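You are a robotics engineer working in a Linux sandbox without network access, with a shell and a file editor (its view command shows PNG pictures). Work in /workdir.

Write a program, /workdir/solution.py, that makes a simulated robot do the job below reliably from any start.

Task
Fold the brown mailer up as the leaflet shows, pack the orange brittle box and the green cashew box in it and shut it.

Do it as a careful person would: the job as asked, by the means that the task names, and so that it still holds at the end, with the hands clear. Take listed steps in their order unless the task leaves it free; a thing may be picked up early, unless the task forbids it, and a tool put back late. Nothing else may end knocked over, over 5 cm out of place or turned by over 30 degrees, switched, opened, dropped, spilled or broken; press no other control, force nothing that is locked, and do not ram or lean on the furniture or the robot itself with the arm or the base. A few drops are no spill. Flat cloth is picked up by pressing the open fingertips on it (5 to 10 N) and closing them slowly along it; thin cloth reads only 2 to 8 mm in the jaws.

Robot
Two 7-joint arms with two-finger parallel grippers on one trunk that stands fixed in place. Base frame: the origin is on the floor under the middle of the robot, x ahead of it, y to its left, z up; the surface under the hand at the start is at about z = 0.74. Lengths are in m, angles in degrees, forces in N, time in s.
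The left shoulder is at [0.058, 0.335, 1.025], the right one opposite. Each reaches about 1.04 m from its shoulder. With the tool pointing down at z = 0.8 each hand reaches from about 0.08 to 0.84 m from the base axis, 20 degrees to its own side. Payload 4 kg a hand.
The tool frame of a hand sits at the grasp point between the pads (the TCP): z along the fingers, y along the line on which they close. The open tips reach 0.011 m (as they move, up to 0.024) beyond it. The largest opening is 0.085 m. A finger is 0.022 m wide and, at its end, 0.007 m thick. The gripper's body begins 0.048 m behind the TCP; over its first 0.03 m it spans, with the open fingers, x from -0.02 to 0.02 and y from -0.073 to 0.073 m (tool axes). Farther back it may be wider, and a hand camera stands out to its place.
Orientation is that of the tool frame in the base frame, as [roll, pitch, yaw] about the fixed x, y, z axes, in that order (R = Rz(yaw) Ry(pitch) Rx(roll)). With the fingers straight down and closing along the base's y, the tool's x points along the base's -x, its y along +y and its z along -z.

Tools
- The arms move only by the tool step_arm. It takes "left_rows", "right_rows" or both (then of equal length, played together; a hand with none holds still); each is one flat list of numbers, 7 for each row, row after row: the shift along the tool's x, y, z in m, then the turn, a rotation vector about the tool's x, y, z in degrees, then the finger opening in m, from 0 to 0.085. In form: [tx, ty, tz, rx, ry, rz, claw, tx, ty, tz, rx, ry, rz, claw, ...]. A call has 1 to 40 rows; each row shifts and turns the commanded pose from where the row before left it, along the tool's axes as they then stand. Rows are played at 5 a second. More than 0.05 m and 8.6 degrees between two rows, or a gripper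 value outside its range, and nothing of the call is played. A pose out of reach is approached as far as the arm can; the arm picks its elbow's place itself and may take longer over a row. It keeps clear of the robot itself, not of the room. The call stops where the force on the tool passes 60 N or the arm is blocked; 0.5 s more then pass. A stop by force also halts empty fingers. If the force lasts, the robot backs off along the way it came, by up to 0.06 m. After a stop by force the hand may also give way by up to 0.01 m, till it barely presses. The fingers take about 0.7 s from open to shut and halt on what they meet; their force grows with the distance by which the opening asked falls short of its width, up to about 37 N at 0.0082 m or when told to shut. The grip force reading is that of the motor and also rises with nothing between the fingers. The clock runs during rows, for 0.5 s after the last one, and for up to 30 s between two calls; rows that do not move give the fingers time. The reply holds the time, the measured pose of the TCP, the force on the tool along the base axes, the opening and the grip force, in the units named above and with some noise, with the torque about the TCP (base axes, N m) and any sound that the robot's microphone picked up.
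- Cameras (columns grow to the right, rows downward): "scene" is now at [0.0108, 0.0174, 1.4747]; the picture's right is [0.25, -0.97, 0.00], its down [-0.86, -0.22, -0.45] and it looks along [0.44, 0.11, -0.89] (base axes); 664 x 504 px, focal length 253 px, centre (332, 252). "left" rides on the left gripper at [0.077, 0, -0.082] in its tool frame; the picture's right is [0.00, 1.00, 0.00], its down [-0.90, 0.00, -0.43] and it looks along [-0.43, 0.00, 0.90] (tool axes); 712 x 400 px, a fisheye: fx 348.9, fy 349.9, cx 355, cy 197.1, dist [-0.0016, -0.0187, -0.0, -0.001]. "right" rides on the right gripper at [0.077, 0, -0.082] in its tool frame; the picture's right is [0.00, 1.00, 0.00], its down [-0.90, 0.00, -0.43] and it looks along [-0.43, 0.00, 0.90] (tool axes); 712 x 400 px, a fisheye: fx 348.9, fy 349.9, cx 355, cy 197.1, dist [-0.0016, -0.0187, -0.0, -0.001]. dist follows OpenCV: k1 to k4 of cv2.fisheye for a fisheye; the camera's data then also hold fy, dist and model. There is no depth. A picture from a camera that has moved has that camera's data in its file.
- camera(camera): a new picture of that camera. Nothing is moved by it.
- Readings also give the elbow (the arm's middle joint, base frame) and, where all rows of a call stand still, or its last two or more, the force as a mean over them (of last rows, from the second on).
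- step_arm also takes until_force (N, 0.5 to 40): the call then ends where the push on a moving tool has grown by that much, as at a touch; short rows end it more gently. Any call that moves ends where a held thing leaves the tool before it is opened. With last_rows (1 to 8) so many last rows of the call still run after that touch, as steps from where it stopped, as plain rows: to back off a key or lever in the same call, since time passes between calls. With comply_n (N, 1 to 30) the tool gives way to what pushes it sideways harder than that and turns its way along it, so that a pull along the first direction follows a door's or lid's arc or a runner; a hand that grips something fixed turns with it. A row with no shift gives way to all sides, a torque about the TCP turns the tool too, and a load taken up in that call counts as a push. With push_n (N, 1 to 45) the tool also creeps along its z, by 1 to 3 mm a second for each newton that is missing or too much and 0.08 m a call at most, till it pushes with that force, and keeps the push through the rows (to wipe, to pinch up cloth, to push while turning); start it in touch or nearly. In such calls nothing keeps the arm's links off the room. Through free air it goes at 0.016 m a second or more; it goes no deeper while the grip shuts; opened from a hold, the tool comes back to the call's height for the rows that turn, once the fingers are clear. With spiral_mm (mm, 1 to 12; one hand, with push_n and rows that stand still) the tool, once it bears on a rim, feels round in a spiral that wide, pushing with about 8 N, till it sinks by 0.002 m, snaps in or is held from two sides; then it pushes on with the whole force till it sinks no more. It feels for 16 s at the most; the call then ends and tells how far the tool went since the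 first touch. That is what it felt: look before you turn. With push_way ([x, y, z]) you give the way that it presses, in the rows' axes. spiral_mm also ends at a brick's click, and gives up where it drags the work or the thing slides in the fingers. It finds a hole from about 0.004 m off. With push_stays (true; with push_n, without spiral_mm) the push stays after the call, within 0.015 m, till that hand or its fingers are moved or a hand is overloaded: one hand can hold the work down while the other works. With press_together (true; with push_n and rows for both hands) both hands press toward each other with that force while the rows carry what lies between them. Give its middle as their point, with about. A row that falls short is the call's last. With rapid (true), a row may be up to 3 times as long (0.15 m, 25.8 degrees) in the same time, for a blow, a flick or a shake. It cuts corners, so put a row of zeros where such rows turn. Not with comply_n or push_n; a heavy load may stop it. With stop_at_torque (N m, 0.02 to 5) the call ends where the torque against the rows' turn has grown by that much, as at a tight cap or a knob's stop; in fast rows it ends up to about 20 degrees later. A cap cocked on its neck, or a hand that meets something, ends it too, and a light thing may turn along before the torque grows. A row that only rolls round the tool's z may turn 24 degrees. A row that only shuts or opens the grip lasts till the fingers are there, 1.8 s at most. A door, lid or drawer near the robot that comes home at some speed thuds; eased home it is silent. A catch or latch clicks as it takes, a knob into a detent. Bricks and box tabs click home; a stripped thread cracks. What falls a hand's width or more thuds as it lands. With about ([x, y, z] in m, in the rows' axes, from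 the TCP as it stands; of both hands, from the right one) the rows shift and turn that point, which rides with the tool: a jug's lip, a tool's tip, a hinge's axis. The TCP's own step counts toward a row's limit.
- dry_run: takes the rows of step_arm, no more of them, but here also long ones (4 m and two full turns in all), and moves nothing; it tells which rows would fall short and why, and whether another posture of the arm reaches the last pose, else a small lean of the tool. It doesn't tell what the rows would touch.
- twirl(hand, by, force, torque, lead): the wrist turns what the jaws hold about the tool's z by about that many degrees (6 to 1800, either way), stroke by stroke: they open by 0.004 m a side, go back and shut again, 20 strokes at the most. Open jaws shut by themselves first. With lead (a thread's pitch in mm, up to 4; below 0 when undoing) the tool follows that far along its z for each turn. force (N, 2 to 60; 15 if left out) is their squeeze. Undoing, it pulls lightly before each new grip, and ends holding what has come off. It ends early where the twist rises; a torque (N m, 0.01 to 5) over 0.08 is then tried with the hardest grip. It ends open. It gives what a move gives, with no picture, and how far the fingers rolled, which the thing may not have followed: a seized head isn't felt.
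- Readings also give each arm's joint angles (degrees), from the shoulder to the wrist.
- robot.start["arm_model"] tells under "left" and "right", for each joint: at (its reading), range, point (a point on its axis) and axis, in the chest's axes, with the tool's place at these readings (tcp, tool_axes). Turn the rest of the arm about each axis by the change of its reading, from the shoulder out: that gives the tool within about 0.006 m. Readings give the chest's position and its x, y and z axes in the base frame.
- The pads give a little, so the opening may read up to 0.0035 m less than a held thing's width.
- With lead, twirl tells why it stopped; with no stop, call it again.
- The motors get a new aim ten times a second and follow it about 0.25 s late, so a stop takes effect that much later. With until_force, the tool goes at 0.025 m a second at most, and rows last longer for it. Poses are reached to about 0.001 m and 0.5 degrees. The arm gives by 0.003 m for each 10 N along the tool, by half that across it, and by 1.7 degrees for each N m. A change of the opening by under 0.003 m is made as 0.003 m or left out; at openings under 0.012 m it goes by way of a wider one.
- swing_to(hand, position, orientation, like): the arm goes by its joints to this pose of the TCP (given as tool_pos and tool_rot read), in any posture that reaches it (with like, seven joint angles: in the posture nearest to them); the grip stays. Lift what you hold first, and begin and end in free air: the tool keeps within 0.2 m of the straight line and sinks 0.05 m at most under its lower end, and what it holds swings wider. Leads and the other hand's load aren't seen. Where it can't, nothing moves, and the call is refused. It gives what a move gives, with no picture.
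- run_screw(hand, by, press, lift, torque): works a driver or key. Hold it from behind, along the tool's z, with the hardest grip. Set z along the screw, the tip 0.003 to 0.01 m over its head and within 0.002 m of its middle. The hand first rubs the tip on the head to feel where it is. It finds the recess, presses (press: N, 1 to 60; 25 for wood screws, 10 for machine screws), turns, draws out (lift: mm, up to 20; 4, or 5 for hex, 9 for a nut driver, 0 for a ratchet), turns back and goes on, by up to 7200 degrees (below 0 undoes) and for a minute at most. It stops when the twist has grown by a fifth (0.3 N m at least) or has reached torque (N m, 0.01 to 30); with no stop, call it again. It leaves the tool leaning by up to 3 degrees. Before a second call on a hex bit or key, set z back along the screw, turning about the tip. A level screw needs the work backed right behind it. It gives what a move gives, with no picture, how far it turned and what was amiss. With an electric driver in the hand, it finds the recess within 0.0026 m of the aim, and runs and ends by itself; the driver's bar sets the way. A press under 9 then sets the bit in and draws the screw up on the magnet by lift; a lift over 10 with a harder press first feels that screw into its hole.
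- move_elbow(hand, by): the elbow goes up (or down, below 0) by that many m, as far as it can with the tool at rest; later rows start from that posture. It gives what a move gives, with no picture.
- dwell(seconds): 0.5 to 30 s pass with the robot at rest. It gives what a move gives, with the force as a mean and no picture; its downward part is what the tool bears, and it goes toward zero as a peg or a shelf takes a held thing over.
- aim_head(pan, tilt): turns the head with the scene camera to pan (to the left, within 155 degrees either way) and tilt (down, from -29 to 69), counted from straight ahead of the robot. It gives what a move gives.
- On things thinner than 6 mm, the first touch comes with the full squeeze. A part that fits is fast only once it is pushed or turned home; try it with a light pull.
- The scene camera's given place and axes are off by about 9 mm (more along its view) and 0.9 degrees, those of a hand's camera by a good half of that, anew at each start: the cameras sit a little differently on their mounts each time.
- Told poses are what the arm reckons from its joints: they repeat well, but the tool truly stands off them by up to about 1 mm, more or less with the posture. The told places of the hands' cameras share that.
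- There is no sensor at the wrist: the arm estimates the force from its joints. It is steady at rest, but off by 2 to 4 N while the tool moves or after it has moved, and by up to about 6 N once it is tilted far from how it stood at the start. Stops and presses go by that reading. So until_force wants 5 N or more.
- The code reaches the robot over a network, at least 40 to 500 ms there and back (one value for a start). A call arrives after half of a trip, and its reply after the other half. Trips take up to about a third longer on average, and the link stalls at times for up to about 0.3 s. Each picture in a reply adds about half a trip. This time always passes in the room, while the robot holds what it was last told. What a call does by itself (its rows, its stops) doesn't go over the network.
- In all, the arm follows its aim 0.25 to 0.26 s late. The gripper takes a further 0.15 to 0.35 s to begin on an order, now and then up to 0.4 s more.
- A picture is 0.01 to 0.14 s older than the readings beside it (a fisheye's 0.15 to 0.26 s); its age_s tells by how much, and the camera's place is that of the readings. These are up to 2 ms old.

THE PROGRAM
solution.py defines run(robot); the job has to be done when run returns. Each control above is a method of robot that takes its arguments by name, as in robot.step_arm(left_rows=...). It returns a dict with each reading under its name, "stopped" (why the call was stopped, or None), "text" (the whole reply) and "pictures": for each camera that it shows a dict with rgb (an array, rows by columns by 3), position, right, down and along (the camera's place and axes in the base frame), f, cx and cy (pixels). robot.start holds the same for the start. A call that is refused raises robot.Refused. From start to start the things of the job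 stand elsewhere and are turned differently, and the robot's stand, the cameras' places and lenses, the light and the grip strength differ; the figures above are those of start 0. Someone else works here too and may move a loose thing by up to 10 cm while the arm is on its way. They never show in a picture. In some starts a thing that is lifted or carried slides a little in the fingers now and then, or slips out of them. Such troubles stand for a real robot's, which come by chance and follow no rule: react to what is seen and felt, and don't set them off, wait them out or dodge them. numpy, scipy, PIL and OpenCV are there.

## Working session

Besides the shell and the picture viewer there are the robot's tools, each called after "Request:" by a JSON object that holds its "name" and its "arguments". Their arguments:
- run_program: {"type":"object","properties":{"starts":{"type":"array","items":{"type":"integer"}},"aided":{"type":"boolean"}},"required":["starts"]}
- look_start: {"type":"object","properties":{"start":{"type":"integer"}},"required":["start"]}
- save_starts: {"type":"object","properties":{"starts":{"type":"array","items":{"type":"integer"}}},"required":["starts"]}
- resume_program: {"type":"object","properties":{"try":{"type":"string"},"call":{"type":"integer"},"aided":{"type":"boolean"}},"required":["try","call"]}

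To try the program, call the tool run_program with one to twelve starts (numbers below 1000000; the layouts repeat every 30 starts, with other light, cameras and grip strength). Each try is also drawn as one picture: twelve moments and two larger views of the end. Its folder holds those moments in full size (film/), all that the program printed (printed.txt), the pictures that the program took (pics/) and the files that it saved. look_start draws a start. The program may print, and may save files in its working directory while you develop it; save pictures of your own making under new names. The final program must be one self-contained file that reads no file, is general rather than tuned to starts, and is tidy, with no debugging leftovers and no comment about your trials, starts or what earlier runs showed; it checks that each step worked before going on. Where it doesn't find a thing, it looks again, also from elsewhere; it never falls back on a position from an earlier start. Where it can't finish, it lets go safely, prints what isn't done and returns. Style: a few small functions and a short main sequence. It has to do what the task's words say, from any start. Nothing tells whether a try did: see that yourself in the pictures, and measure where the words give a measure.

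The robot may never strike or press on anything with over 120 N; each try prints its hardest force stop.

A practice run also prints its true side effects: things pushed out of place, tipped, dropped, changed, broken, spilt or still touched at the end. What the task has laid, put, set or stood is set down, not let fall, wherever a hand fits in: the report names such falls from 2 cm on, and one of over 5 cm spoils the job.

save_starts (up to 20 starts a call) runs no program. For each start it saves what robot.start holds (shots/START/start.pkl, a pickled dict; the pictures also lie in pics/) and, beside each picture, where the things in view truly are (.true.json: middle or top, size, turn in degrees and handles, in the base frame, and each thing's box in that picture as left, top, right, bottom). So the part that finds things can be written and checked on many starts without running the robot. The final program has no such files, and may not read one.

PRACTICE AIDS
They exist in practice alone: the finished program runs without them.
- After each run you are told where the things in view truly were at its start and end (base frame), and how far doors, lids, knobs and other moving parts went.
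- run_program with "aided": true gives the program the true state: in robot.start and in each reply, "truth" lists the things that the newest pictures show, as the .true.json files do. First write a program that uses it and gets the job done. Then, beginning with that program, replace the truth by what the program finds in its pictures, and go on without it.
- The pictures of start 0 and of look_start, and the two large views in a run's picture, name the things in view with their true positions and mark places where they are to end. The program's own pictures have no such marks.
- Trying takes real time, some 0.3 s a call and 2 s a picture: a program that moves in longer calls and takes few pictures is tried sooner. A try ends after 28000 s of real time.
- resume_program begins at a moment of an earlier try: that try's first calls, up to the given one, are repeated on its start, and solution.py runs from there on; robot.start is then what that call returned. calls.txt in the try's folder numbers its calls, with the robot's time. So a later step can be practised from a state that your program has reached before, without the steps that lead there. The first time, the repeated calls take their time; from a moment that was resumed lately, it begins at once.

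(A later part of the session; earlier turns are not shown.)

Request:
{"name": "run_program", "arguments": {"starts": [203,202,186,208,190,197,181,183,188,200,206,209], "aided": false}}

```text
start 203: the program ran to its end; ended at 778 s after 330 calls; force stops 0; side effects: none; picture: runs/087_start203/film.png
truly, at the start (base frame, m): brown mailer middle [0.422, -0.135, 0.741], turned 162.0 degrees; orange brittle box middle [0.416, 0.129, 0.749], turned -28.0 degrees; brown mailer inside top [0.421, -0.139, 0.743], turned 162.0 degrees; green cashew box middle [0.499, 0.299, 0.75], turned -126.0 degrees; leaflet middle [0.684, 0.27, 0.873], turned -90.0 degrees; brown mailer back wall middle [0.393, -0.223, 0.741], turned to -0.0 degrees (shut 90.0, open 0.0); brown mailer left back ear middle [0.515, -0.261, 0.741], turned to 0.0 degrees (shut 90.0, open 0.0); brown mailer left outer wall middle [0.551, -0.177, 0.741], turned to 0.0 degrees (shut 90.0, open 0.0); brown mailer front wall middle [0.451, -0.047, 0.741], turned to 0.0 degrees (shut 90.0, open 0.0); brown mailer lid middle [0.365, -0.31, 0.741], turned to -0.0 degrees (shut 90.0, open 0.0); brown mailer right back ear middle [0.273, -0.182, 0.741], turned to 0.0 degrees (shut 90.0, open 0.0); brown mailer right outer wall middle [0.294, -0.093, 0.741], turned to -0.0 degrees (shut 90.0, open 0.0); brown mailer left wall top middle [0.584, -0.187, 0.741], turned to 0.0 degrees (shut 90.0, open 0.0); brown mailer left front ear middle [0.572, -0.087, 0.741], turned to -0.0 degrees (shut 90.0, open 0.0); brown mailer left lid wing middle [0.474, -0.347, 0.741], turned to 0.0 degrees (shut 90.0, open 0.0); brown mailer right wall top middle [0.261, -0.082, 0.741], turned to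 0.0 degrees (shut 90.0, open 0.0)
truly, at the end (base frame, m): brown mailer left wall top middle [0.439, -0.123, 0.804], turned to 92.2 degrees (shut 90.0, open 0.0); brown mailer right wall top middle [0.435, -0.323, 0.804], turned to 90.5 degrees (shut 90.0, open 0.0); brown mailer left outer wall middle [0.439, -0.119, 0.773], turned to 89.6 degrees (shut 90.0, open 0.0); brown mailer left lid wing middle [0.439, -0.131, 0.779], turned to 91.1 degrees (shut 90.0, open 0.0); brown mailer right outer wall middle [0.435, -0.326, 0.773], turned to 89.6 degrees (shut 90.0, open 0.0); brown mailer left inner wall middle [0.439, -0.126, 0.773], turned to 87.1 degrees (shut 90.0, open 0.0); brown mailer right lid wing middle [0.435, -0.314, 0.779], turned to 91.8 degrees (shut 90.0, open 0.0); brown mailer right inner wall middle [0.435, -0.319, 0.773], turned to 88.9 degrees (shut 90.0, open 0.0); brown mailer lid middle [0.437, -0.223, 0.802], turned to 91.1 degrees (shut 90.0, open 0.0); brown mailer front wall middle [0.375, -0.221, 0.773], turned to 89.2 degrees (shut 90.0, open 0.0); brown mailer tuck flap middle [0.378, -0.222, 0.772], turned to 88.5 degrees (shut 90.0, open 0.0); brown mailer back wall middle [0.498, -0.224, 0.773], turned to 91.1 degrees (shut 90.0, open 0.0); leaflet middle [0.684, 0.27, 0.873], turned -90.0 degrees
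truly, parts that move: brown mailer back wall turns from 90 (shut) to 0 (open) degrees: -0 at the start, -0.1 to 138.7 on the way, 91.1 at the end; brown mailer left back ear turns from 90 (shut) to 0 (open) degrees: 0 at the start, -6.4 to 146.8 on the way, 89.6 at the end; brown mailer left outer wall turns from 90 (shut) to 0 (open) degrees: 0 at the start, 0 to 90.4 on the way, 89.6 at the end; brown mailer front wall turns from 90 (shut) to 0 (open) degrees: 0 at the start, 0 to 136.9 on the way, 89.2 at the end; brown mailer lid turns from 90 (shut) to 0 (open) degrees: -0 at the start, -5.6 to 91.1 on the way, 91.1 at the end; brown mailer right back ear turns from 90 (shut) to 0 (open) degrees: 0 at the start, -6.8 to 147.4 on the way, 89.6 at the end; brown mailer right outer wall turns from 90 (shut) to 0 (open) degrees: -0 at the start, -4.1 to 90.5 on the way, 89.6 at the end; brown mailer left wall top turns from 90 (shut) to 0 (open) degrees: 0 at the start, 0 to 97.9 on the way, 92.2 at the end
The mailer is folded, packed and shut.

start 202: the program ran to its end; ended at 789 s after 332 calls; force stops 0; side effects: none; picture: runs/087_start202/film.png
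truly, at the start (base frame, m): brown mailer middle [0.516, -0.159, 0.741], turned 18.0 degrees; orange brittle box middle [0.336, 0.266, 0.749], turned 96.0 degrees; brown mailer inside top [0.515, -0.155, 0.743], turned 18.0 degrees; green cashew box middle [0.57, 0.163, 0.75], turned -101.0 degrees; leaflet middle [0.734, 0.27, 0.873], turned -90.0 degrees; brown mailer tuck flap middle [0.431, 0.1, 0.741], turned to -0.0 degrees (shut 90.0, open 0.0); brown mailer left outer wall middle [0.388, -0.201, 0.741], turned to 0.0 degrees (shut 90.0, open 0.0); brown mailer left wall top middle [0.355, -0.212, 0.741], turned to 0.0 degrees (shut 90.0, open 0.0); brown mailer left back ear middle [0.366, -0.112, 0.741], turned to 0.0 degrees (shut 90.0, open 0.0); brown mailer left front ear middle [0.424, -0.286, 0.741], turned to -0.0 degrees (shut 90.0, open 0.0); brown mailer left inner wall middle [0.322, -0.223, 0.741], turned to 0.0 degrees (shut 90.0, open 0.0); brown mailer back wall middle [0.487, -0.07, 0.741], turned to -0.0 degrees (shut 90.0, open 0.0); brown mailer right lid wing middle [0.568, 0.053, 0.741], turned to 0.0 degrees (shut 90.0, open 0.0); brown mailer front wall middle [0.545, -0.247, 0.741], turned to 0.0 degrees (shut 90.0, open 0.0); brown mailer lid middle [0.458, 0.016, 0.741], turned to -0.0 degrees (shut 90.0, open 0.0); brown mailer left lid wing middle [0.348, -0.019, 0.741], turned to 0.0 degrees (shut 90.0, open 0.0)
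truly, at the end (base frame, m): brown mailer right wall top middle [0.439, -0.325, 0.804], turned to 91.0 degrees (shut 90.0, open 0.0); brown mailer left wall top middle [0.438, -0.125, 0.804], turned to 92.7 degrees (shut 90.0, open 0.0); brown mailer left outer wall middle [0.438, -0.121, 0.773], turned to 89.6 degrees (shut 90.0, open 0.0); brown mailer right outer wall middle [0.439, -0.328, 0.773], turned to 89.6 degrees (shut 90.0, open 0.0); brown mailer left lid wing middle [0.439, -0.133, 0.779], turned to 90.3 degrees (shut 90.0, open 0.0); brown mailer right lid wing middle [0.439, -0.316, 0.779], turned to 92.4 degrees (shut 90.0, open 0.0); brown mailer left inner wall middle [0.438, -0.129, 0.773], turned to 86.7 degrees (shut 90.0, open 0.0); brown mailer right inner wall middle [0.439, -0.321, 0.773], turned to 88.3 degrees (shut 90.0, open 0.0); brown mailer lid middle [0.439, -0.225, 0.802], turned to 91.0 degrees (shut 90.0, open 0.0); brown mailer front wall middle [0.377, -0.225, 0.773], turned to 89.2 degrees (shut 90.0, open 0.0); brown mailer tuck flap middle [0.38, -0.225, 0.772], turned to 88.6 degrees (shut 90.0, open 0.0); brown mailer back wall middle [0.5, -0.225, 0.773], turned to 91.2 degrees (shut 90.0, open 0.0); leaflet middle [0.734, 0.27, 0.873], turned -90.0 degrees
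truly, parts that move: brown mailer tuck flap turns from 90 (shut) to 0 (open) degrees: -0 at the start, -0 to 130 on the way, 88.6 at the end; brown mailer left outer wall turns from 90 (shut) to 0 (open) degrees: 0 at the start, 0 to 90.4 on the way, 89.6 at the end; brown mailer left wall top turns from 90 (shut) to 0 (open) degrees: 0 at the start, 0 to 97.9 on the way, 92.7 at the end; brown mailer left back ear turns from 90 (shut) to 0 (open) degrees: 0 at the start, -6.8 to 148.2 on the way, 89.6 at the end; brown mailer left front ear turns from 90 (shut) to 0 (open) degrees: -0 at the start, -5.8 to 147.9 on the way, 89.5 at the end; brown mailer left inner wall turns from 90 (shut) to 0 (open) degrees: 0 at the start, 0 to 110.2 on the way, 86.7 at the end; brown mailer back wall turns from 90 (shut) to 0 (open) degrees: -0 at the start, -0.1 to 139.2 on the way, 91.2 at the end; brown mailer right lid wing turns from 90 (shut) to 0 (open) degrees: 0 at the start, 0 to 155.7 on the way, 92.4 at the end
The mailer is folded, packed and shut.

start 186: the program ran to its end; ended at 801 s after 341 calls; force stops 0; side effects: none; picture: runs/087_start186/film.png
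truly, at the start (base frame, m): brown mailer middle [0.502, -0.119, 0.741], turned 114.0 degrees; orange brittle box middle [0.326, 0.246, 0.749], turned 53.0 degrees; brown mailer inside top [0.499, -0.121, 0.743], turned 114.0 degrees; green cashew box middle [0.496, 0.222, 0.75], turned 85.0 degrees; brown mailer right inner wall middle [0.419, 0.067, 0.741], turned to 0.0 degrees (shut 90.0, open 0.0); brown mailer right wall top middle [0.433, 0.036, 0.741], turned to 0.0 degrees (shut 90.0, open 0.0); brown mailer back wall middle [0.417, -0.157, 0.741], turned to -0.0 degrees (shut 90.0, open 0.0); brown mailer right outer wall middle [0.447, 0.004, 0.741], turned to 0.0 degrees (shut 90.0, open 0.0); brown mailer right front ear middle [0.534, 0.034, 0.741], turned to -0.0 degrees (shut 90.0, open 0.0); brown mailer right back ear middle [0.367, -0.04, 0.741], turned to 0.0 degrees (shut 90.0, open 0.0); leaflet middle [0.684, 0.27, 0.873], turned -90.0 degrees; brown mailer lid middle [0.334, -0.195, 0.741], turned to -0.0 degrees (shut 90.0, open 0.0); brown mailer front wall middle [0.587, -0.081, 0.741], turned to 0.0 degrees (shut 90.0, open 0.0); brown mailer left back ear middle [0.471, -0.273, 0.741], turned to 0.0 degrees (shut 90.0, open 0.0); brown mailer right lid wing middle [0.286, -0.09, 0.741], turned to 0.0 degrees (shut 90.0, open 0.0); brown mailer left outer wall middle [0.558, -0.243, 0.741], turned to 0.0 degrees (shut 90.0, open 0.0)
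truly, at the end (base frame, m): brown mailer left wall top middle [0.438, -0.123, 0.804], turned to 93.1 degrees (shut 90.0, open 0.0); brown mailer right wall top middle [0.443, -0.323, 0.804], turned to 91.0 degrees (shut 90.0, open 0.0); brown mailer left outer wall middle [0.438, -0.12, 0.773], turned to 89.6 degrees (shut 90.0, open 0.0); brown mailer left lid wing middle [0.438, -0.131, 0.779], turned to 90.8 degrees (shut 90.0, open 0.0); brown mailer right outer wall middle [0.443, -0.327, 0.773], turned to 89.6 degrees (shut 90.0, open 0.0); brown mailer left inner wall middle [0.438, -0.127, 0.773], turned to 86.2 degrees (shut 90.0, open 0.0); brown mailer right lid wing middle [0.443, -0.314, 0.779], turned to 91.9 degrees (shut 90.0, open 0.0); brown mailer right inner wall middle [0.443, -0.319, 0.773], turned to 88.4 degrees (shut 90.0, open 0.0); brown mailer lid middle [0.441, -0.223, 0.802], turned to 91.0 degrees (shut 90.0, open 0.0); brown mailer front wall middle [0.378, -0.225, 0.773], turned to 89.2 degrees (shut 90.0, open 0.0); brown mailer tuck flap middle [0.381, -0.225, 0.772], turned to 88.6 degrees (shut 90.0, open 0.0); brown mailer back wall middle [0.501, -0.222, 0.773], turned to 91.2 degrees (shut 90.0, open 0.0); leaflet middle [0.684, 0.27, 0.873], turned -90.0 degrees
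truly, parts that move: brown mailer right inner wall turns from 90 (shut) to 0 (open) degrees: 0 at the start, 0 to 117 on the way, 88.4 at the end; brown mailer right wall top turns from 90 (shut) to 0 (open) degrees: 0 at the start, 0 to 94 on the way, 91 at the end; brown mailer back wall turns from 90 (shut) to 0 (open) degrees: -0 at the start, -0.1 to 136.9 on the way, 91.2 at the end; brown mailer right outer wall turns from 90 (shut) to 0 (open) degrees: 0 at the start, -3.5 to 90.4 on the way, 89.6 at the end; brown mailer right front ear turns from 90 (shut) to 0 (open) degrees: -0 at the start, -4.2 to 149.9 on the way, 89.6 at the end; brown mailer right back ear turns from 90 (shut) to 0 (open) degrees: 0 at the start, -3.3 to 146.1 on the way, 89.6 at the end; brown mailer lid turns from 90 (shut) to 0 (open) degrees: -0 at the start, -3.1 to 91 on the way, 91 at the end; brown mailer front wall turns from 90 (shut) to 0 (open) degrees: 0 at the start, 0 to 136.7 on the way, 89.2 at the end
The mailer is folded, packed and shut.

start 208: the program ran to its end; ended at 736 s after 302 calls; force stops 1, the hardest at 60 N; side effects: none; picture: runs/087_start208/film.png
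truly, at the start (base frame, m): brown mailer middle [0.34, -0.126, 0.741], turned -106.0 degrees; orange brittle box middle [0.352, 0.246, 0.749], turned -84.0 degrees; brown mailer inside top [0.344, -0.127, 0.743], turned -106.0 degrees; green cashew box middle [0.453, 0.195, 0.75], turned 153.0 degrees; leaflet middle [0.679, 0.276, 0.873], turned -91.0 degrees; brown mailer lid middle [0.518, -0.176, 0.741], turned to -0.0 degrees (shut 90.0, open 0.0); brown mailer right lid wing middle [0.487, -0.287, 0.741], turned to 0.0 degrees (shut 90.0, open 0.0); brown mailer back wall middle [0.43, -0.151, 0.741], turned to -0.0 degrees (shut 90.0, open 0.0); brown mailer tuck flap middle [0.602, -0.2, 0.741], turned to -0.0 degrees (shut 90.0, open 0.0); brown mailer right back ear middle [0.394, -0.273, 0.741], turned to 0.0 degrees (shut 90.0, open 0.0); brown mailer left lid wing middle [0.55, -0.065, 0.741], turned to 0.0 degrees (shut 90.0, open 0.0); brown mailer right outer wall middle [0.303, -0.256, 0.741], turned to 0.0 degrees (shut 90.0, open 0.0); brown mailer left inner wall middle [0.396, 0.071, 0.741], turned to 0.0 degrees (shut 90.0, open 0.0); brown mailer left back ear middle [0.463, -0.028, 0.741], turned to 0.0 degrees (shut 90.0, open 0.0); brown mailer right wall top middle [0.294, -0.289, 0.741], turned to 0.0 degrees (shut 90.0, open 0.0); brown mailer right inner wall middle [0.285, -0.322, 0.741], turned to 0.0 degrees (shut 90.0, open 0.0)
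truly, at the end (base frame, m): brown mailer left wall top middle [0.436, -0.124, 0.804], turned to 92.6 degrees (shut 90.0, open 0.0); brown mailer right wall top middle [0.441, -0.325, 0.804], turned to 90.6 degrees (shut 90.0, open 0.0); brown mailer left outer wall middle [0.435, -0.121, 0.773], turned to 89.6 degrees (shut 90.0, open 0.0); brown mailer right outer wall middle [0.441, -0.328, 0.773], turned to 89.6 degrees (shut 90.0, open 0.0); brown mailer left lid wing middle [0.436, -0.133, 0.779], turned to 91.5 degrees (shut 90.0, open 0.0); brown mailer right lid wing middle [0.441, -0.316, 0.779], turned to 91.1 degrees (shut 90.0, open 0.0); brown mailer left inner wall middle [0.436, -0.128, 0.773], turned to 86.8 degrees (shut 90.0, open 0.0); brown mailer right inner wall middle [0.441, -0.321, 0.773], turned to 88.8 degrees (shut 90.0, open 0.0); brown mailer lid middle [0.439, -0.224, 0.802], turned to 91.0 degrees (shut 90.0, open 0.0); brown mailer front wall middle [0.377, -0.226, 0.773], turned to 89.2 degrees (shut 90.0, open 0.0); brown mailer tuck flap middle [0.38, -0.226, 0.772], turned to 88.6 degrees (shut 90.0, open 0.0); brown mailer back wall middle [0.499, -0.223, 0.773], turned to 91.2 degrees (shut 90.0, open 0.0); leaflet middle [0.679, 0.276, 0.873], turned -91.0 degrees
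truly, parts that move: brown mailer lid turns from 90 (shut) to 0 (open) degrees: -0 at the start, -3.6 to 91 on the way, 91 at the end; brown mailer right lid wing turns from 90 (shut) to 0 (open) degrees: 0 at the start, 0 to 153.7 on the way, 91.1 at the end; brown mailer back wall turns from 90 (shut) to 0 (open) degrees: -0 at the start, -0 to 139.5 on the way, 91.2 at the end; brown mailer tuck flap turns from 90 (shut) to 0 (open) degrees: -0 at the start, -0 to 129.3 on the way, 88.6 at the end; brown mailer right back ear turns from 90 (shut) to 0 (open) degrees: 0 at the start, -8.7 to 145.6 on the way, 89.6 at the end; brown mailer left lid wing turns from 90 (shut) to 0 (open) degrees: 0 at the start, -2.3 to 154.5 on the way, 91.5 at the end; brown mailer right outer wall turns from 90 (shut) to 0 (open) degrees: 0 at the start, -4.3 to 90.5 on the way, 89.6 at the end; brown mailer left inner wall turns from 90 (shut) to 0 (open) degrees: 0 at the start, 0 to 101.3 on the way, 86.8 at the end
The mailer is folded, packed and shut.

start 190: the program ran to its end; ended at 1005 s after 464 calls; force stops 2, the hardest at 60 N; side effects: none; picture: runs/087_start190/film.png
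truly, at the start (base frame, m): brown mailer middle [0.36, -0.123, 0.741], turned -82.0 degrees; orange brittle box middle [0.321, 0.172, 0.749], turned -175.0 degrees; brown mailer inside top [0.364, -0.122, 0.743], turned -82.0 degrees; green cashew box middle [0.379, 0.268, 0.75], turned 132.0 degrees; leaflet middle [0.628, 0.253, 0.873], turned -100.0 degrees; brown mailer lid middle [0.543, -0.097, 0.741], turned to -0.0 degrees (shut 90.0, open 0.0); brown mailer right lid wing middle [0.56, -0.211, 0.741], turned to 0.0 degrees (shut 90.0, open 0.0); brown mailer back wall middle [0.453, -0.109, 0.741], turned to -0.0 degrees (shut 90.0, open 0.0); brown mailer right back ear middle [0.469, -0.236, 0.741], turned to 0.0 degrees (shut 90.0, open 0.0); brown mailer tuck flap middle [0.63, -0.084, 0.741], turned to -0.0 degrees (shut 90.0, open 0.0); brown mailer left lid wing middle [0.528, 0.018, 0.741], turned to -0.0 degrees (shut 90.0, open 0.0); brown mailer right outer wall middle [0.379, -0.256, 0.741], turned to 0.0 degrees (shut 90.0, open 0.0); brown mailer left back ear middle [0.433, 0.016, 0.741], turned to 0.0 degrees (shut 90.0, open 0.0); brown mailer right wall top middle [0.384, -0.291, 0.742], turned to 0.0 degrees (shut 90.0, open 0.0); brown mailer right inner wall middle [0.389, -0.325, 0.742], turned to 0.0 degrees (shut 90.0, open 0.0); brown mailer left inner wall middle [0.332, 0.08, 0.741], turned to 0.0 degrees (shut 90.0, open 0.0)
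truly, at the end (base frame, m): brown mailer middle [0.426, -0.229, 0.741], turned -91.0 degrees; orange brittle box middle [0.321, 0.172, 0.749], turned -175.0 degrees; brown mailer inside top [0.43, -0.229, 0.743], turned -91.0 degrees; green cashew box middle [0.379, 0.268, 0.75], turned 132.0 degrees; brown mailer right lid wing middle [0.486, -0.345, 0.865], turned to 0.6 degrees (shut 90.0, open 0.0); brown mailer left lid wing middle [0.489, -0.115, 0.865], turned to -0.8 degrees (shut 90.0, open 0.0); brown mailer right wall top middle [0.425, -0.33, 0.805], turned to 85.3 degrees (shut 90.0, open 0.0); brown mailer left wall top middle [0.427, -0.129, 0.804], turned to 93.7 degrees (shut 90.0, open 0.0); brown mailer right outer wall middle [0.424, -0.333, 0.773], turned to 89.6 degrees (shut 90.0, open 0.0); brown mailer right inner wall middle [0.425, -0.326, 0.774], turned to 94.0 degrees (shut 90.0, open 0.0); brown mailer left outer wall middle [0.427, -0.126, 0.773], turned to 89.6 degrees (shut 90.0, open 0.0); brown mailer left inner wall middle [0.427, -0.133, 0.773], turned to 85.6 degrees (shut 90.0, open 0.0); brown mailer right back ear middle [0.459, -0.33, 0.772], turned to 89.5 degrees (shut 90.0, open 0.0); brown mailer left back ear middle [0.461, -0.13, 0.772], turned to 89.5 degrees (shut 90.0, open 0.0); brown mailer lid middle [0.487, -0.23, 0.864], turned to -0.3 degrees (shut 90.0, open 0.0); brown mailer tuck flap middle [0.488, -0.23, 0.952], turned to -0.0 degrees (shut 90.0, open 0.0)
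truly, parts that move: brown mailer lid turns from 90 (shut) to 0 (open) degrees: -0 at the start, -6.3 to 0.5 on the way, -0.3 at the end; brown mailer right lid wing turns from 90 (shut) to 0 (open) degrees: 0 at the start, 0 to 1.3 on the way, 0.6 at the end; brown mailer back wall turns from 90 (shut) to 0 (open) degrees: -0 at the start, -0 to 139.3 on the way, 90 at the end; brown mailer right back ear turns from 90 (shut) to 0 (open) degrees: 0 at the start, -8.4 to 147 on the way, 89.5 at the end; brown mailer tuck flap turns from 90 (shut) to 0 (open) degrees: -0 at the start, -0 to -0 on the way, -0 at the end; brown mailer left lid wing turns from 90 (shut) to 0 (open) degrees: -0 at the start, -1.4 to 0.1 on the way, -0.8 at the end; brown mailer right outer wall turns from 90 (shut) to 0 (open) degrees: 0 at the start, -4 to 90.6 on the way, 89.6 at the end; brown mailer left back ear turns from 90 (shut) to 0 (open) degrees: 0 at the start, -7 to 147.6 on the way, 89.5 at the end
left side wall: stopped in row 3 (left hand): the force on the tool passed its limit at 60 N (the readings are from after the stop); the commanded pose is now the measured one
Stopped: left side wall failed five times. Not done: left side wall, orange box, green box, tuck flap, right wing, left wing, lid tucked in, lid pressed home.

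start 197: the program ran to its end; ended at 814 s after 302 calls; force stops 0; side effects: none; picture: runs/087_start197/film.png
truly, at the start (base frame, m): brown mailer middle [0.338, -0.07, 0.741], turned -98.0 degrees; orange brittle box middle [0.314, 0.244, 0.749], turned 150.0 degrees; brown mailer inside top [0.342, -0.07, 0.743], turned -98.0 degrees; green cashew box middle [0.496, 0.148, 0.75], turned -83.0 degrees; brown mailer lid middle [0.52, -0.095, 0.741], turned to -0.0 degrees (shut 90.0, open 0.0); brown mailer right lid wing middle [0.505, -0.209, 0.741], turned to 0.0 degrees (shut 90.0, open 0.0); brown mailer tuck flap middle [0.607, -0.107, 0.741], turned to -0.0 degrees (shut 90.0, open 0.0); brown mailer back wall middle [0.43, -0.082, 0.741], turned to -0.0 degrees (shut 90.0, open 0.0); brown mailer right back ear middle [0.411, -0.208, 0.741], turned to 0.0 degrees (shut 90.0, open 0.0); leaflet middle [0.676, 0.316, 0.873], turned -90.0 degrees; brown mailer left lid wing middle [0.537, 0.019, 0.741], turned to 0.0 degrees (shut 90.0, open 0.0); brown mailer left back ear middle [0.446, 0.044, 0.741], turned to 0.0 degrees (shut 90.0, open 0.0); brown mailer right outer wall middle [0.319, -0.203, 0.741], turned to 0.0 degrees (shut 90.0, open 0.0); brown mailer left inner wall middle [0.366, 0.133, 0.741], turned to 0.0 degrees (shut 90.0, open 0.0); brown mailer right wall top middle [0.314, -0.238, 0.741], turned to 0.0 degrees (shut 90.0, open 0.0); brown mailer left wall top middle [0.361, 0.099, 0.741], turned to 0.0 degrees (shut 90.0, open 0.0)
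truly, at the end (base frame, m): brown mailer right wall top middle [0.419, -0.322, 0.805], turned to 90.2 degrees (shut 90.0, open 0.0); brown mailer left wall top middle [0.435, -0.123, 0.804], turned to 91.2 degrees (shut 90.0, open 0.0); brown mailer right outer wall middle [0.419, -0.326, 0.773], turned to 89.6 degrees (shut 90.0, open 0.0); brown mailer left outer wall middle [0.436, -0.119, 0.773], turned to 89.6 degrees (shut 90.0, open 0.0); brown mailer left lid wing middle [0.435, -0.131, 0.779], turned to 90.7 degrees (shut 90.0, open 0.0); brown mailer right lid wing middle [0.42, -0.313, 0.779], turned to 92.8 degrees (shut 90.0, open 0.0); brown mailer right inner wall middle [0.419, -0.319, 0.773], turned to 89.2 degrees (shut 90.0, open 0.0); brown mailer left inner wall middle [0.435, -0.127, 0.773], turned to 88.2 degrees (shut 90.0, open 0.0); brown mailer lid middle [0.427, -0.223, 0.802], turned to 91.1 degrees (shut 90.0, open 0.0); brown mailer front wall middle [0.365, -0.218, 0.773], turned to 89.3 degrees (shut 90.0, open 0.0); brown mailer tuck flap middle [0.368, -0.218, 0.772], turned to 88.5 degrees (shut 90.0, open 0.0); brown mailer back wall middle [0.488, -0.228, 0.773], turned to 91.1 degrees (shut 90.0, open 0.0); leaflet middle [0.676, 0.316, 0.873], turned -90.0 degrees
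truly, parts that move: brown mailer lid turns from 90 (shut) to 0 (open) degrees: -0 at the start, -3 to 91.1 on the way, 91.1 at the end; brown mailer right lid wing turns from 90 (shut) to 0 (open) degrees: 0 at the start, 0 to 156.6 on the way, 92.8 at the end; brown mailer tuck flap turns from 90 (shut) to 0 (open) degrees: -0 at the start, -0 to 130.9 on the way, 88.5 at the end; brown mailer back wall turns from 90 (shut) to 0 (open) degrees: -0 at the start, -0 to 140 on the way, 91.1 at the end; brown mailer right back ear turns from 90 (shut) to 0 (open) degrees: 0 at the start, -10.3 to 146.9 on the way, 89.6 at the end; brown mailer left lid wing turns from 90 (shut) to 0 (open) degrees: 0 at the start, -1 to 153.3 on the way, 90.7 at the end; brown mailer left back ear turns from 90 (shut) to 0 (open) degrees: 0 at the start, -8.4 to 147.1 on the way, 89.6 at the end; brown mailer right outer wall turns from 90 (shut) to 0 (open) degrees: 0 at the start, 0 to 90.5 on the way, 89.6 at the end
The mailer is folded, packed and shut.

start 181: the program ran to its end; ended at 701 s after 295 calls; force stops 1, the hardest at 60 N; side effects: none; picture: runs/087_start181/film.png
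truly, at the start (base frame, m): brown mailer middle [0.354, -0.075, 0.741], turned -89.0 degrees; orange brittle box middle [0.498, 0.169, 0.749], turned -169.0 degrees; brown mailer inside top [0.358, -0.075, 0.743], turned -89.0 degrees; green cashew box middle [0.456, 0.252, 0.75], turned -166.0 degrees; brown mailer lid middle [0.539, -0.071, 0.741], turned to -0.0 degrees (shut 90.0, open 0.0); brown mailer right lid wing middle [0.542, -0.187, 0.741], turned to 0.0 degrees (shut 90.0, open 0.0); brown mailer back wall middle [0.447, -0.073, 0.741], turned to -0.0 degrees (shut 90.0, open 0.0); brown mailer tuck flap middle [0.626, -0.069, 0.741], turned to -0.0 degrees (shut 90.0, open 0.0); brown mailer right back ear middle [0.449, -0.201, 0.741], turned to 0.0 degrees (shut 90.0, open 0.0); brown mailer left lid wing middle [0.537, 0.044, 0.741], turned to 0.0 degrees (shut 90.0, open 0.0); brown mailer left back ear middle [0.443, 0.054, 0.741], turned to 0.0 degrees (shut 90.0, open 0.0); brown mailer right outer wall middle [0.357, -0.21, 0.741], turned to 0.0 degrees (shut 90.0, open 0.0); brown mailer right wall top middle [0.358, -0.245, 0.741], turned to 0.0 degrees (shut 90.0, open 0.0); brown mailer right inner wall middle [0.359, -0.28, 0.741], turned to 0.0 degrees (shut 90.0, open 0.0); brown mailer left inner wall middle [0.35, 0.129, 0.741], turned to 0.0 degrees (shut 90.0, open 0.0); brown mailer left outer wall middle [0.351, 0.06, 0.741], turned to 0.0 degrees (shut 90.0, open 0.0)
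truly, at the end (base frame, m): brown mailer right wall top middle [0.435, -0.325, 0.804], turned to 90.9 degrees (shut 90.0, open 0.0); brown mailer left wall top middle [0.437, -0.124, 0.804], turned to 92.7 degrees (shut 90.0, open 0.0); brown mailer right outer wall middle [0.435, -0.328, 0.773], turned to 89.6 degrees (shut 90.0, open 0.0); brown mailer left outer wall middle [0.437, -0.121, 0.773], turned to 89.6 degrees (shut 90.0, open 0.0); brown mailer right lid wing middle [0.435, -0.316, 0.779], turned to 92.0 degrees (shut 90.0, open 0.0); brown mailer left lid wing middle [0.437, -0.134, 0.779], turned to 92.1 degrees (shut 90.0, open 0.0); brown mailer right inner wall middle [0.435, -0.321, 0.773], turned to 88.5 degrees (shut 90.0, open 0.0); brown mailer left inner wall middle [0.437, -0.128, 0.773], turned to 86.6 degrees (shut 90.0, open 0.0); brown mailer lid middle [0.436, -0.225, 0.802], turned to 91.1 degrees (shut 90.0, open 0.0); brown mailer front wall middle [0.374, -0.224, 0.773], turned to 89.2 degrees (shut 90.0, open 0.0); brown mailer tuck flap middle [0.377, -0.224, 0.772], turned to 88.5 degrees (shut 90.0, open 0.0); brown mailer back wall middle [0.497, -0.225, 0.773], turned to 91.1 degrees (shut 90.0, open 0.0); leaflet middle [0.684, 0.27, 0.873], turned -90.0 degrees
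truly, parts that move: brown mailer lid turns from 90 (shut) to 0 (open) degrees: -0 at the start, -9.6 to 91.1 on the way, 91.1 at the end; brown mailer right lid wing turns from 90 (shut) to 0 (open) degrees: 0 at the start, -1.5 to 155.2 on the way, 92 at the end; brown mailer back wall turns from 90 (shut) to 0 (open) degrees: -0 at the start, -0 to 138.8 on the way, 91.1 at the end; brown mailer tuck flap turns from 90 (shut) to 0 (open) degrees: -0 at the start, -0 to 130.6 on the way, 88.5 at the end; brown mailer right back ear turns from 90 (shut) to 0 (open) degrees: 0 at the start, -6.9 to 149.4 on the way, 89.6 at the end; brown mailer left lid wing turns from 90 (shut) to 0 (open) degrees: 0 at the start, -1.7 to 154.9 on the way, 92.1 at the end; brown mailer left back ear turns from 90 (shut) to 0 (open) degrees: 0 at the start, -6.5 to 149.6 on the way, 89.6 at the end; brown mailer right outer wall turns from 90 (shut) to 0 (open) degrees: 0 at the start, -3.9 to 90.6 on the way, 89.6 at the end
The mailer is folded, packed and shut.

start 183: the program ran to its end; ended at 734 s after 296 calls; force stops 0; side effects: none; picture: runs/087_start183/film.png
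truly, at the start (base frame, m): brown mailer middle [0.408, -0.102, 0.741], turned -94.0 degrees; orange brittle box middle [0.435, 0.285, 0.749], turned 44.0 degrees; brown mailer inside top [0.412, -0.103, 0.743], turned -94.0 degrees; green cashew box middle [0.529, 0.123, 0.75], turned 69.0 degrees; brown mailer right back ear middle [0.49, -0.236, 0.741], turned to 0.0 degrees (shut 90.0, open 0.0); brown mailer back wall middle [0.501, -0.109, 0.741], turned to -0.0 degrees (shut 90.0, open 0.0); brown mailer right lid wing middle [0.585, -0.231, 0.741], turned to 0.0 degrees (shut 90.0, open 0.0); leaflet middle [0.684, 0.27, 0.873], turned -90.0 degrees; brown mailer lid middle [0.592, -0.115, 0.741], turned to -0.0 degrees (shut 90.0, open 0.0); brown mailer right outer wall middle [0.398, -0.237, 0.741], turned to 0.0 degrees (shut 90.0, open 0.0); brown mailer right wall top middle [0.396, -0.272, 0.741], turned to 0.0 degrees (shut 90.0, open 0.0); brown mailer right inner wall middle [0.394, -0.306, 0.741], turned to 0.0 degrees (shut 90.0, open 0.0); brown mailer tuck flap middle [0.68, -0.122, 0.741], turned to -0.0 degrees (shut 90.0, open 0.0); brown mailer left inner wall middle [0.422, 0.101, 0.741], turned to 0.0 degrees (shut 90.0, open 0.0); brown mailer right front ear middle [0.308, -0.223, 0.741], turned to -0.0 degrees (shut 90.0, open 0.0); brown mailer left back ear middle [0.508, 0.018, 0.741], turned to 0.0 degrees (shut 90.0, open 0.0)
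truly, at the end (base frame, m): brown mailer right wall top middle [0.436, -0.328, 0.804], turned to 91.3 degrees (shut 90.0, open 0.0); brown mailer left wall top middle [0.437, -0.127, 0.804], turned to 93.0 degrees (shut 90.0, open 0.0); brown mailer right outer wall middle [0.436, -0.331, 0.773], turned to 89.6 degrees (shut 90.0, open 0.0); brown mailer left outer wall middle [0.437, -0.124, 0.773], turned to 89.6 degrees (shut 90.0, open 0.0); brown mailer right lid wing middle [0.436, -0.319, 0.779], turned to 92.0 degrees (shut 90.0, open 0.0); brown mailer right inner wall middle [0.436, -0.324, 0.773], turned to 88.1 degrees (shut 90.0, open 0.0); brown mailer left lid wing middle [0.437, -0.136, 0.779], turned to 90.7 degrees (shut 90.0, open 0.0); brown mailer left inner wall middle [0.437, -0.131, 0.773], turned to 86.4 degrees (shut 90.0, open 0.0); brown mailer lid middle [0.437, -0.228, 0.802], turned to 90.8 degrees (shut 90.0, open 0.0); brown mailer tuck flap middle [0.378, -0.227, 0.772], turned to 88.8 degrees (shut 90.0, open 0.0); brown mailer front wall middle [0.375, -0.227, 0.773], turned to 89.2 degrees (shut 90.0, open 0.0); brown mailer back wall middle [0.497, -0.228, 0.773], turned to 91.2 degrees (shut 90.0, open 0.0); leaflet middle [0.684, 0.27, 0.873], turned -90.0 degrees
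truly, parts that move: brown mailer right back ear turns from 90 (shut) to 0 (open) degrees: 0 at the start, -8.6 to 144.5 on the way, 89.6 at the end; brown mailer back wall turns from 90 (shut) to 0 (open) degrees: -0 at the start, -0 to 139.4 on the way, 91.2 at the end; brown mailer right lid wing turns from 90 (shut) to 0 (open) degrees: 0 at the start, 0 to 155.2 on the way, 92 at the end; brown mailer lid turns from 90 (shut) to 0 (open) degrees: -0 at the start, -3.1 to 90.8 on the way, 90.8 at the end; brown mailer right outer wall turns from 90 (shut) to 0 (open) degrees: 0 at the start, -4.2 to 90.4 on the way, 89.6 at the end; brown mailer right wall top turns from 90 (shut) to 0 (open) degrees: 0 at the start, -0.1 to 94.1 on the way, 91.3 at the end; brown mailer right inner wall turns from 90 (shut) to 0 (open) degrees: 0 at the start, 0 to 111.8 on the way, 88.1 at the end; brown mailer tuck flap turns from 90 (shut) to 0 (open) degrees: -0 at the start, -0 to 130.7 on the way, 88.8 at the end
The mailer is folded, packed and shut.

start 188: the program ran to its end; ended at 799 s after 300 calls; force stops 1, the hardest at 60 N; side effects: none; picture: runs/087_start188/film.png
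truly, at the start (base frame, m): brown mailer middle [0.422, -0.005, 0.741], turned -102.0 degrees; orange brittle box middle [0.392, 0.426, 0.749], turned 37.0 degrees; brown mailer inside top [0.426, -0.006, 0.743], turned -102.0 degrees; green cashew box middle [0.452, 0.295, 0.75], turned 138.0 degrees; leaflet middle [0.707, 0.359, 0.873], turned -87.0 degrees; brown mailer front wall middle [0.331, 0.014, 0.741], turned to 0.0 degrees (shut 90.0, open 0.0); brown mailer right front ear middle [0.306, -0.111, 0.741], turned to -0.0 degrees (shut 90.0, open 0.0); brown mailer right outer wall middle [0.394, -0.137, 0.741], turned to 0.0 degrees (shut 90.0, open 0.0); brown mailer back wall middle [0.513, -0.024, 0.741], turned to -0.0 degrees (shut 90.0, open 0.0); brown mailer left front ear middle [0.358, 0.138, 0.741], turned to -0.0 degrees (shut 90.0, open 0.0); brown mailer left outer wall middle [0.449, 0.127, 0.741], turned to 0.0 degrees (shut 90.0, open 0.0); brown mailer right wall top middle [0.387, -0.172, 0.741], turned to 0.0 degrees (shut 90.0, open 0.0); brown mailer right back ear middle [0.485, -0.149, 0.741], turned to 0.0 degrees (shut 90.0, open 0.0); brown mailer left inner wall middle [0.463, 0.195, 0.741], turned to 0.0 degrees (shut 90.0, open 0.0); brown mailer left wall top middle [0.456, 0.161, 0.741], turned to 0.0 degrees (shut 90.0, open 0.0); brown mailer left back ear middle [0.537, 0.101, 0.741], turned to 0.0 degrees (shut 90.0, open 0.0)
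truly, at the end (base frame, m): brown mailer left wall top middle [0.44, -0.123, 0.805], turned to 86.2 degrees (shut 90.0, open 0.0); brown mailer right wall top middle [0.427, -0.323, 0.804], turned to 90.8 degrees (shut 90.0, open 0.0); brown mailer left outer wall middle [0.44, -0.12, 0.773], turned to 89.6 degrees (shut 90.0, open 0.0); brown mailer right outer wall middle [0.427, -0.327, 0.773], turned to 89.6 degrees (shut 90.0, open 0.0); brown mailer left lid wing middle [0.44, -0.132, 0.779], turned to 91.4 degrees (shut 90.0, open 0.0); brown mailer right lid wing middle [0.428, -0.315, 0.779], turned to 91.2 degrees (shut 90.0, open 0.0); brown mailer left inner wall middle [0.44, -0.127, 0.774], turned to 93.2 degrees (shut 90.0, open 0.0); brown mailer right inner wall middle [0.428, -0.319, 0.773], turned to 88.5 degrees (shut 90.0, open 0.0); brown mailer lid middle [0.434, -0.223, 0.802], turned to 91.0 degrees (shut 90.0, open 0.0); brown mailer front wall middle [0.372, -0.219, 0.773], turned to 89.2 degrees (shut 90.0, open 0.0); brown mailer tuck flap middle [0.375, -0.219, 0.772], turned to 88.6 degrees (shut 90.0, open 0.0); brown mailer back wall middle [0.494, -0.227, 0.773], turned to 91.2 degrees (shut 90.0, open 0.0)
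truly, parts that move: brown mailer front wall turns from 90 (shut) to 0 (open) degrees: 0 at the start, 0 to 136.3 on the way, 89.2 at the end; brown mailer right front ear turns from 90 (shut) to 0 (open) degrees: -0 at the start, -3.4 to 150.9 on the way, 89.6 at the end; brown mailer right outer wall turns from 90 (shut) to 0 (open) degrees: 0 at the start, -3.9 to 90.5 on the way, 89.6 at the end; brown mailer back wall turns from 90 (shut) to 0 (open) degrees: -0 at the start, -0 to 138.1 on the way, 91.2 at the end; brown mailer left front ear turns from 90 (shut) to 0 (open) degrees: -0 at the start, -3.6 to 150.2 on the way, 89.5 at the end; brown mailer left outer wall turns from 90 (shut) to 0 (open) degrees: 0 at the start, -0.1 to 90.5 on the way, 89.6 at the end; brown mailer right wall top turns from 90 (shut) to 0 (open) degrees: 0 at the start, -0.1 to 94.3 on the way, 90.8 at the end; brown mailer right back ear turns from 90 (shut) to 0 (open) degrees: 0 at the start, -5.7 to 146.6 on the way, 89.6 at the end
The mailer is folded, packed and shut.

start 200: the program ran to its end; ended at 756 s after 321 calls; force stops 1, the hardest at 60 N; side effects: none; picture: runs/087_start200/film.png
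truly, at the start (base frame, m): brown mailer middle [0.446, -0.065, 0.741], turned -95.0 degrees; orange brittle box middle [0.608, 0.258, 0.749], turned 172.0 degrees; brown mailer inside top [0.45, -0.065, 0.743], turned -95.0 degrees; green cashew box middle [0.468, 0.327, 0.75], turned -175.0 degrees; brown mailer front wall middle [0.353, -0.057, 0.741], turned to 0.0 degrees (shut 90.0, open 0.0); brown mailer left front ear middle [0.366, 0.07, 0.741], turned to -0.0 degrees (shut 90.0, open 0.0); brown mailer right front ear middle [0.343, -0.184, 0.741], turned to -0.0 degrees (shut 90.0, open 0.0); brown mailer left outer wall middle [0.458, 0.069, 0.741], turned to 0.0 degrees (shut 90.0, open 0.0); brown mailer right outer wall middle [0.434, -0.2, 0.741], turned to 0.0 degrees (shut 90.0, open 0.0); brown mailer back wall middle [0.539, -0.073, 0.741], turned to -0.0 degrees (shut 90.0, open 0.0); brown mailer left wall top middle [0.461, 0.104, 0.741], turned to 0.0 degrees (shut 90.0, open 0.0); brown mailer right wall top middle [0.431, -0.234, 0.741], turned to 0.0 degrees (shut 90.0, open 0.0); brown mailer left back ear middle [0.548, 0.054, 0.741], turned to 0.0 degrees (shut 90.0, open 0.0); brown mailer left inner wall middle [0.464, 0.138, 0.741], turned to 0.0 degrees (shut 90.0, open 0.0); brown mailer right back ear middle [0.526, -0.2, 0.741], turned to 0.0 degrees (shut 90.0, open 0.0); leaflet middle [0.784, 0.27, 0.873], turned -90.0 degrees
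truly, at the end (base frame, m): brown mailer left wall top middle [0.437, -0.124, 0.804], turned to 93.2 degrees (shut 90.0, open 0.0); brown mailer right wall top middle [0.439, -0.324, 0.805], turned to 89.9 degrees (shut 90.0, open 0.0); brown mailer left outer wall middle [0.437, -0.12, 0.773], turned to 89.6 degrees (shut 90.0, open 0.0); brown mailer left lid wing middle [0.437, -0.132, 0.779], turned to 91.2 degrees (shut 90.0, open 0.0); brown mailer right outer wall middle [0.439, -0.328, 0.773], turned to 89.6 degrees (shut 90.0, open 0.0); brown mailer left inner wall middle [0.437, -0.128, 0.773], turned to 86.2 degrees (shut 90.0, open 0.0); brown mailer right lid wing middle [0.439, -0.315, 0.779], turned to 91.8 degrees (shut 90.0, open 0.0); brown mailer right inner wall middle [0.439, -0.32, 0.774], turned to 89.4 degrees (shut 90.0, open 0.0); brown mailer lid middle [0.438, -0.224, 0.802], turned to 91.0 degrees (shut 90.0, open 0.0); brown mailer front wall middle [0.376, -0.225, 0.773], turned to 89.2 degrees (shut 90.0, open 0.0); brown mailer tuck flap middle [0.379, -0.225, 0.772], turned to 88.6 degrees (shut 90.0, open 0.0); brown mailer back wall middle [0.499, -0.223, 0.773], turned to 91.2 degrees (shut 90.0, open 0.0)
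truly, parts that move: brown mailer front wall turns from 90 (shut) to 0 (open) degrees: 0 at the start, 0 to 136.9 on the way, 89.2 at the end; brown mailer left front ear turns from 90 (shut) to 0 (open) degrees: -0 at the start, -4.6 to 149.7 on the way, 89.5 at the end; brown mailer right front ear turns from 90 (shut) to 0 (open) degrees: -0 at the start, -4.6 to 150.9 on the way, 89.6 at the end; brown mailer left outer wall turns from 90 (shut) to 0 (open) degrees: 0 at the start, 0 to 90.4 on the way, 89.6 at the end; brown mailer right outer wall turns from 90 (shut) to 0 (open) degrees: 0 at the start, -4.2 to 90.5 on the way, 89.6 at the end; brown mailer back wall turns from 90 (shut) to 0 (open) degrees: -0 at the start, -0 to 139.2 on the way, 91.2 at the end; brown mailer left wall top turns from 90 (shut) to 0 (open) degrees: 0 at the start, 0 to 97.9 on the way, 93.2 at the end; brown mailer right wall top turns from 90 (shut) to 0 (open) degrees: 0 at the start, -0.1 to 94.1 on the way, 89.9 at the end
The mailer is folded, packed and shut.

start 206: the program ran to its end; ended at 770 s after 332 calls; force stops 0; side effects: none; picture: runs/087_start206/film.png
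truly, at the start (base frame, m): brown mailer middle [0.496, -0.098, 0.741], turned -97.0 degrees; orange brittle box middle [0.403, 0.232, 0.749], turned -147.0 degrees; brown mailer inside top [0.5, -0.098, 0.743], turned -97.0 degrees; green cashew box middle [0.328, 0.079, 0.75], turned 74.0 degrees; brown mailer right outer wall middle [0.479, -0.231, 0.741], turned to 0.0 degrees (shut 90.0, open 0.0); brown mailer right wall top middle [0.474, -0.266, 0.741], turned to 0.0 degrees (shut 90.0, open 0.0); brown mailer right back ear middle [0.571, -0.236, 0.741], turned to 0.0 degrees (shut 90.0, open 0.0); brown mailer right inner wall middle [0.47, -0.3, 0.741], turned to 0.0 degrees (shut 90.0, open 0.0); brown mailer right front ear middle [0.389, -0.212, 0.741], turned to -0.0 degrees (shut 90.0, open 0.0); brown mailer back wall middle [0.588, -0.11, 0.741], turned to -0.0 degrees (shut 90.0, open 0.0); brown mailer front wall middle [0.404, -0.086, 0.741], turned to 0.0 degrees (shut 90.0, open 0.0); brown mailer right lid wing middle [0.665, -0.236, 0.741], turned to 0.0 degrees (shut 90.0, open 0.0); leaflet middle [0.725, 0.272, 0.873], turned -90.0 degrees; brown mailer lid middle [0.679, -0.121, 0.741], turned to -0.0 degrees (shut 90.0, open 0.0); brown mailer left inner wall middle [0.522, 0.105, 0.741], turned to 0.0 degrees (shut 90.0, open 0.0); brown mailer left wall top middle [0.518, 0.071, 0.741], turned to 0.0 degrees (shut 90.0, open 0.0)
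truly, at the end (base frame, m): brown mailer left wall top middle [0.439, -0.123, 0.804], turned to 93.3 degrees (shut 90.0, open 0.0); brown mailer right wall top middle [0.441, -0.323, 0.805], turned to 90.4 degrees (shut 90.0, open 0.0); brown mailer left outer wall middle [0.439, -0.119, 0.773], turned to 89.6 degrees (shut 90.0, open 0.0); brown mailer left lid wing middle [0.44, -0.131, 0.779], turned to 91.2 degrees (shut 90.0, open 0.0); brown mailer right outer wall middle [0.441, -0.327, 0.773], turned to 89.6 degrees (shut 90.0, open 0.0); brown mailer left inner wall middle [0.44, -0.127, 0.773], turned to 86.0 degrees (shut 90.0, open 0.0); brown mailer right lid wing middle [0.441, -0.314, 0.779], turned to 91.5 degrees (shut 90.0, open 0.0); brown mailer right inner wall middle [0.441, -0.319, 0.773], turned to 89.0 degrees (shut 90.0, open 0.0); brown mailer lid middle [0.441, -0.223, 0.802], turned to 90.8 degrees (shut 90.0, open 0.0); brown mailer tuck flap middle [0.381, -0.223, 0.772], turned to 88.8 degrees (shut 90.0, open 0.0); brown mailer front wall middle [0.378, -0.223, 0.773], turned to 89.3 degrees (shut 90.0, open 0.0); brown mailer back wall middle [0.501, -0.223, 0.773], turned to 91.1 degrees (shut 90.0, open 0.0); leaflet middle [0.725, 0.272, 0.873], turned -90.0 degrees
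truly, parts that move: brown mailer right outer wall turns from 90 (shut) to 0 (open) degrees: 0 at the start, -4.1 to 90.5 on the way, 89.6 at the end; brown mailer right wall top turns from 90 (shut) to 0 (open) degrees: 0 at the start, -0.1 to 93.7 on the way, 90.4 at the end; brown mailer right back ear turns from 90 (shut) to 0 (open) degrees: 0 at the start, -6.9 to 147.1 on the way, 89.6 at the end; brown mailer right inner wall turns from 90 (shut) to 0 (open) degrees: 0 at the start, 0 to 134.1 on the way, 89 at the end; brown mailer right front ear turns from 90 (shut) to 0 (open) degrees: -0 at the start, -6.6 to 151 on the way, 89.6 at the end; brown mailer back wall turns from 90 (shut) to 0 (open) degrees: -0 at the start, -0 to 138.8 on the way, 91.1 at the end; brown mailer front wall turns from 90 (shut) to 0 (open) degrees: 0 at the start, 0 to 137.6 on the way, 89.3 at the end; brown mailer right lid wing turns from 90 (shut) to 0 (open) degrees: 0 at the start, 0 to 155 on the way, 91.5 at the end
orange box: the left hand does not hold the orange box any more
The mailer is folded, packed and shut.

start 209: the program ran to its end; ended at 723 s after 298 calls; force stops 0; side effects: none; picture: runs/087_start209/film.png
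truly, at the start (base frame, m): brown mailer middle [0.441, -0.084, 0.741], turned -120.0 degrees; orange brittle box middle [0.44, 0.199, 0.749], turned -168.0 degrees; brown mailer inside top [0.444, -0.086, 0.743], turned -120.0 degrees; green cashew box middle [0.561, 0.258, 0.75], turned 78.0 degrees; brown mailer left inner wall middle [0.545, 0.092, 0.741], turned to 0.0 degrees (shut 90.0, open 0.0); brown mailer left front ear middle [0.427, 0.072, 0.741], turned to -0.0 degrees (shut 90.0, open 0.0); brown mailer left wall top middle [0.527, 0.062, 0.741], turned to 0.0 degrees (shut 90.0, open 0.0); brown mailer right outer wall middle [0.372, -0.201, 0.741], turned to 0.0 degrees (shut 90.0, open 0.0); brown mailer right back ear middle [0.455, -0.241, 0.741], turned to 0.0 degrees (shut 90.0, open 0.0); brown mailer back wall middle [0.521, -0.132, 0.741], turned to -0.0 degrees (shut 90.0, open 0.0); brown mailer left outer wall middle [0.509, 0.032, 0.741], turned to 0.0 degrees (shut 90.0, open 0.0); brown mailer right wall top middle [0.355, -0.231, 0.741], turned to 0.0 degrees (shut 90.0, open 0.0); leaflet middle [0.784, 0.27, 0.873], turned -90.0 degrees; brown mailer right front ear middle [0.297, -0.148, 0.741], turned to -0.0 degrees (shut 90.0, open 0.0); brown mailer right inner wall middle [0.337, -0.26, 0.741], turned to 0.0 degrees (shut 90.0, open 0.0); brown mailer front wall middle [0.361, -0.037, 0.741], turned to 0.0 degrees (shut 90.0, open 0.0)
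truly, at the end (base frame, m): brown mailer left wall top middle [0.436, -0.123, 0.805], turned to 88.2 degrees (shut 90.0, open 0.0); brown mailer right wall top middle [0.432, -0.324, 0.804], turned to 91.2 degrees (shut 90.0, open 0.0); brown mailer left outer wall middle [0.436, -0.12, 0.773], turned to 89.6 degrees (shut 90.0, open 0.0); brown mailer right outer wall middle [0.432, -0.327, 0.773], turned to 89.6 degrees (shut 90.0, open 0.0); brown mailer left lid wing middle [0.436, -0.132, 0.779], turned to 91.7 degrees (shut 90.0, open 0.0); brown mailer left inner wall middle [0.435, -0.127, 0.774], turned to 91.1 degrees (shut 90.0, open 0.0); brown mailer right lid wing middle [0.432, -0.315, 0.779], turned to 92.2 degrees (shut 90.0, open 0.0); brown mailer right inner wall middle [0.432, -0.32, 0.773], turned to 88.1 degrees (shut 90.0, open 0.0); brown mailer lid middle [0.434, -0.224, 0.802], turned to 91.0 degrees (shut 90.0, open 0.0); brown mailer front wall middle [0.372, -0.222, 0.773], turned to 89.2 degrees (shut 90.0, open 0.0); brown mailer tuck flap middle [0.375, -0.222, 0.772], turned to 88.6 degrees (shut 90.0, open 0.0); brown mailer back wall middle [0.495, -0.225, 0.773], turned to 91.2 degrees (shut 90.0, open 0.0)
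truly, parts that move: brown mailer left inner wall turns from 90 (shut) to 0 (open) degrees: 0 at the start, 0 to 131.9 on the way, 91.1 at the end; brown mailer left front ear turns from 90 (shut) to 0 (open) degrees: -0 at the start, -4 to 149.7 on the way, 89.5 at the end; brown mailer left wall top turns from 90 (shut) to 0 (open) degrees: 0 at the start, 0 to 89.8 on the way, 88.2 at the end; brown mailer right outer wall turns from 90 (shut) to 0 (open) degrees: 0 at the start, -4.1 to 90.4 on the way, 89.6 at the end; brown mailer right back ear turns from 90 (shut) to 0 (open) degrees: 0 at the start, -7 to 146.9 on the way, 89.6 at the end; brown mailer back wall turns from 90 (shut) to 0 (open) degrees: -0 at the start, -0 to 138.8 on the way, 91.2 at the end; brown mailer left outer wall turns from 90 (shut) to 0 (open) degrees: 0 at the start, -0.1 to 90.5 on the way, 89.6 at the end; brown mailer right wall top turns from 90 (shut) to 0 (open) degrees: 0 at the start, -0.2 to 94.2 on the way, 91.2 at the end
The mailer is folded, packed and shut.
```

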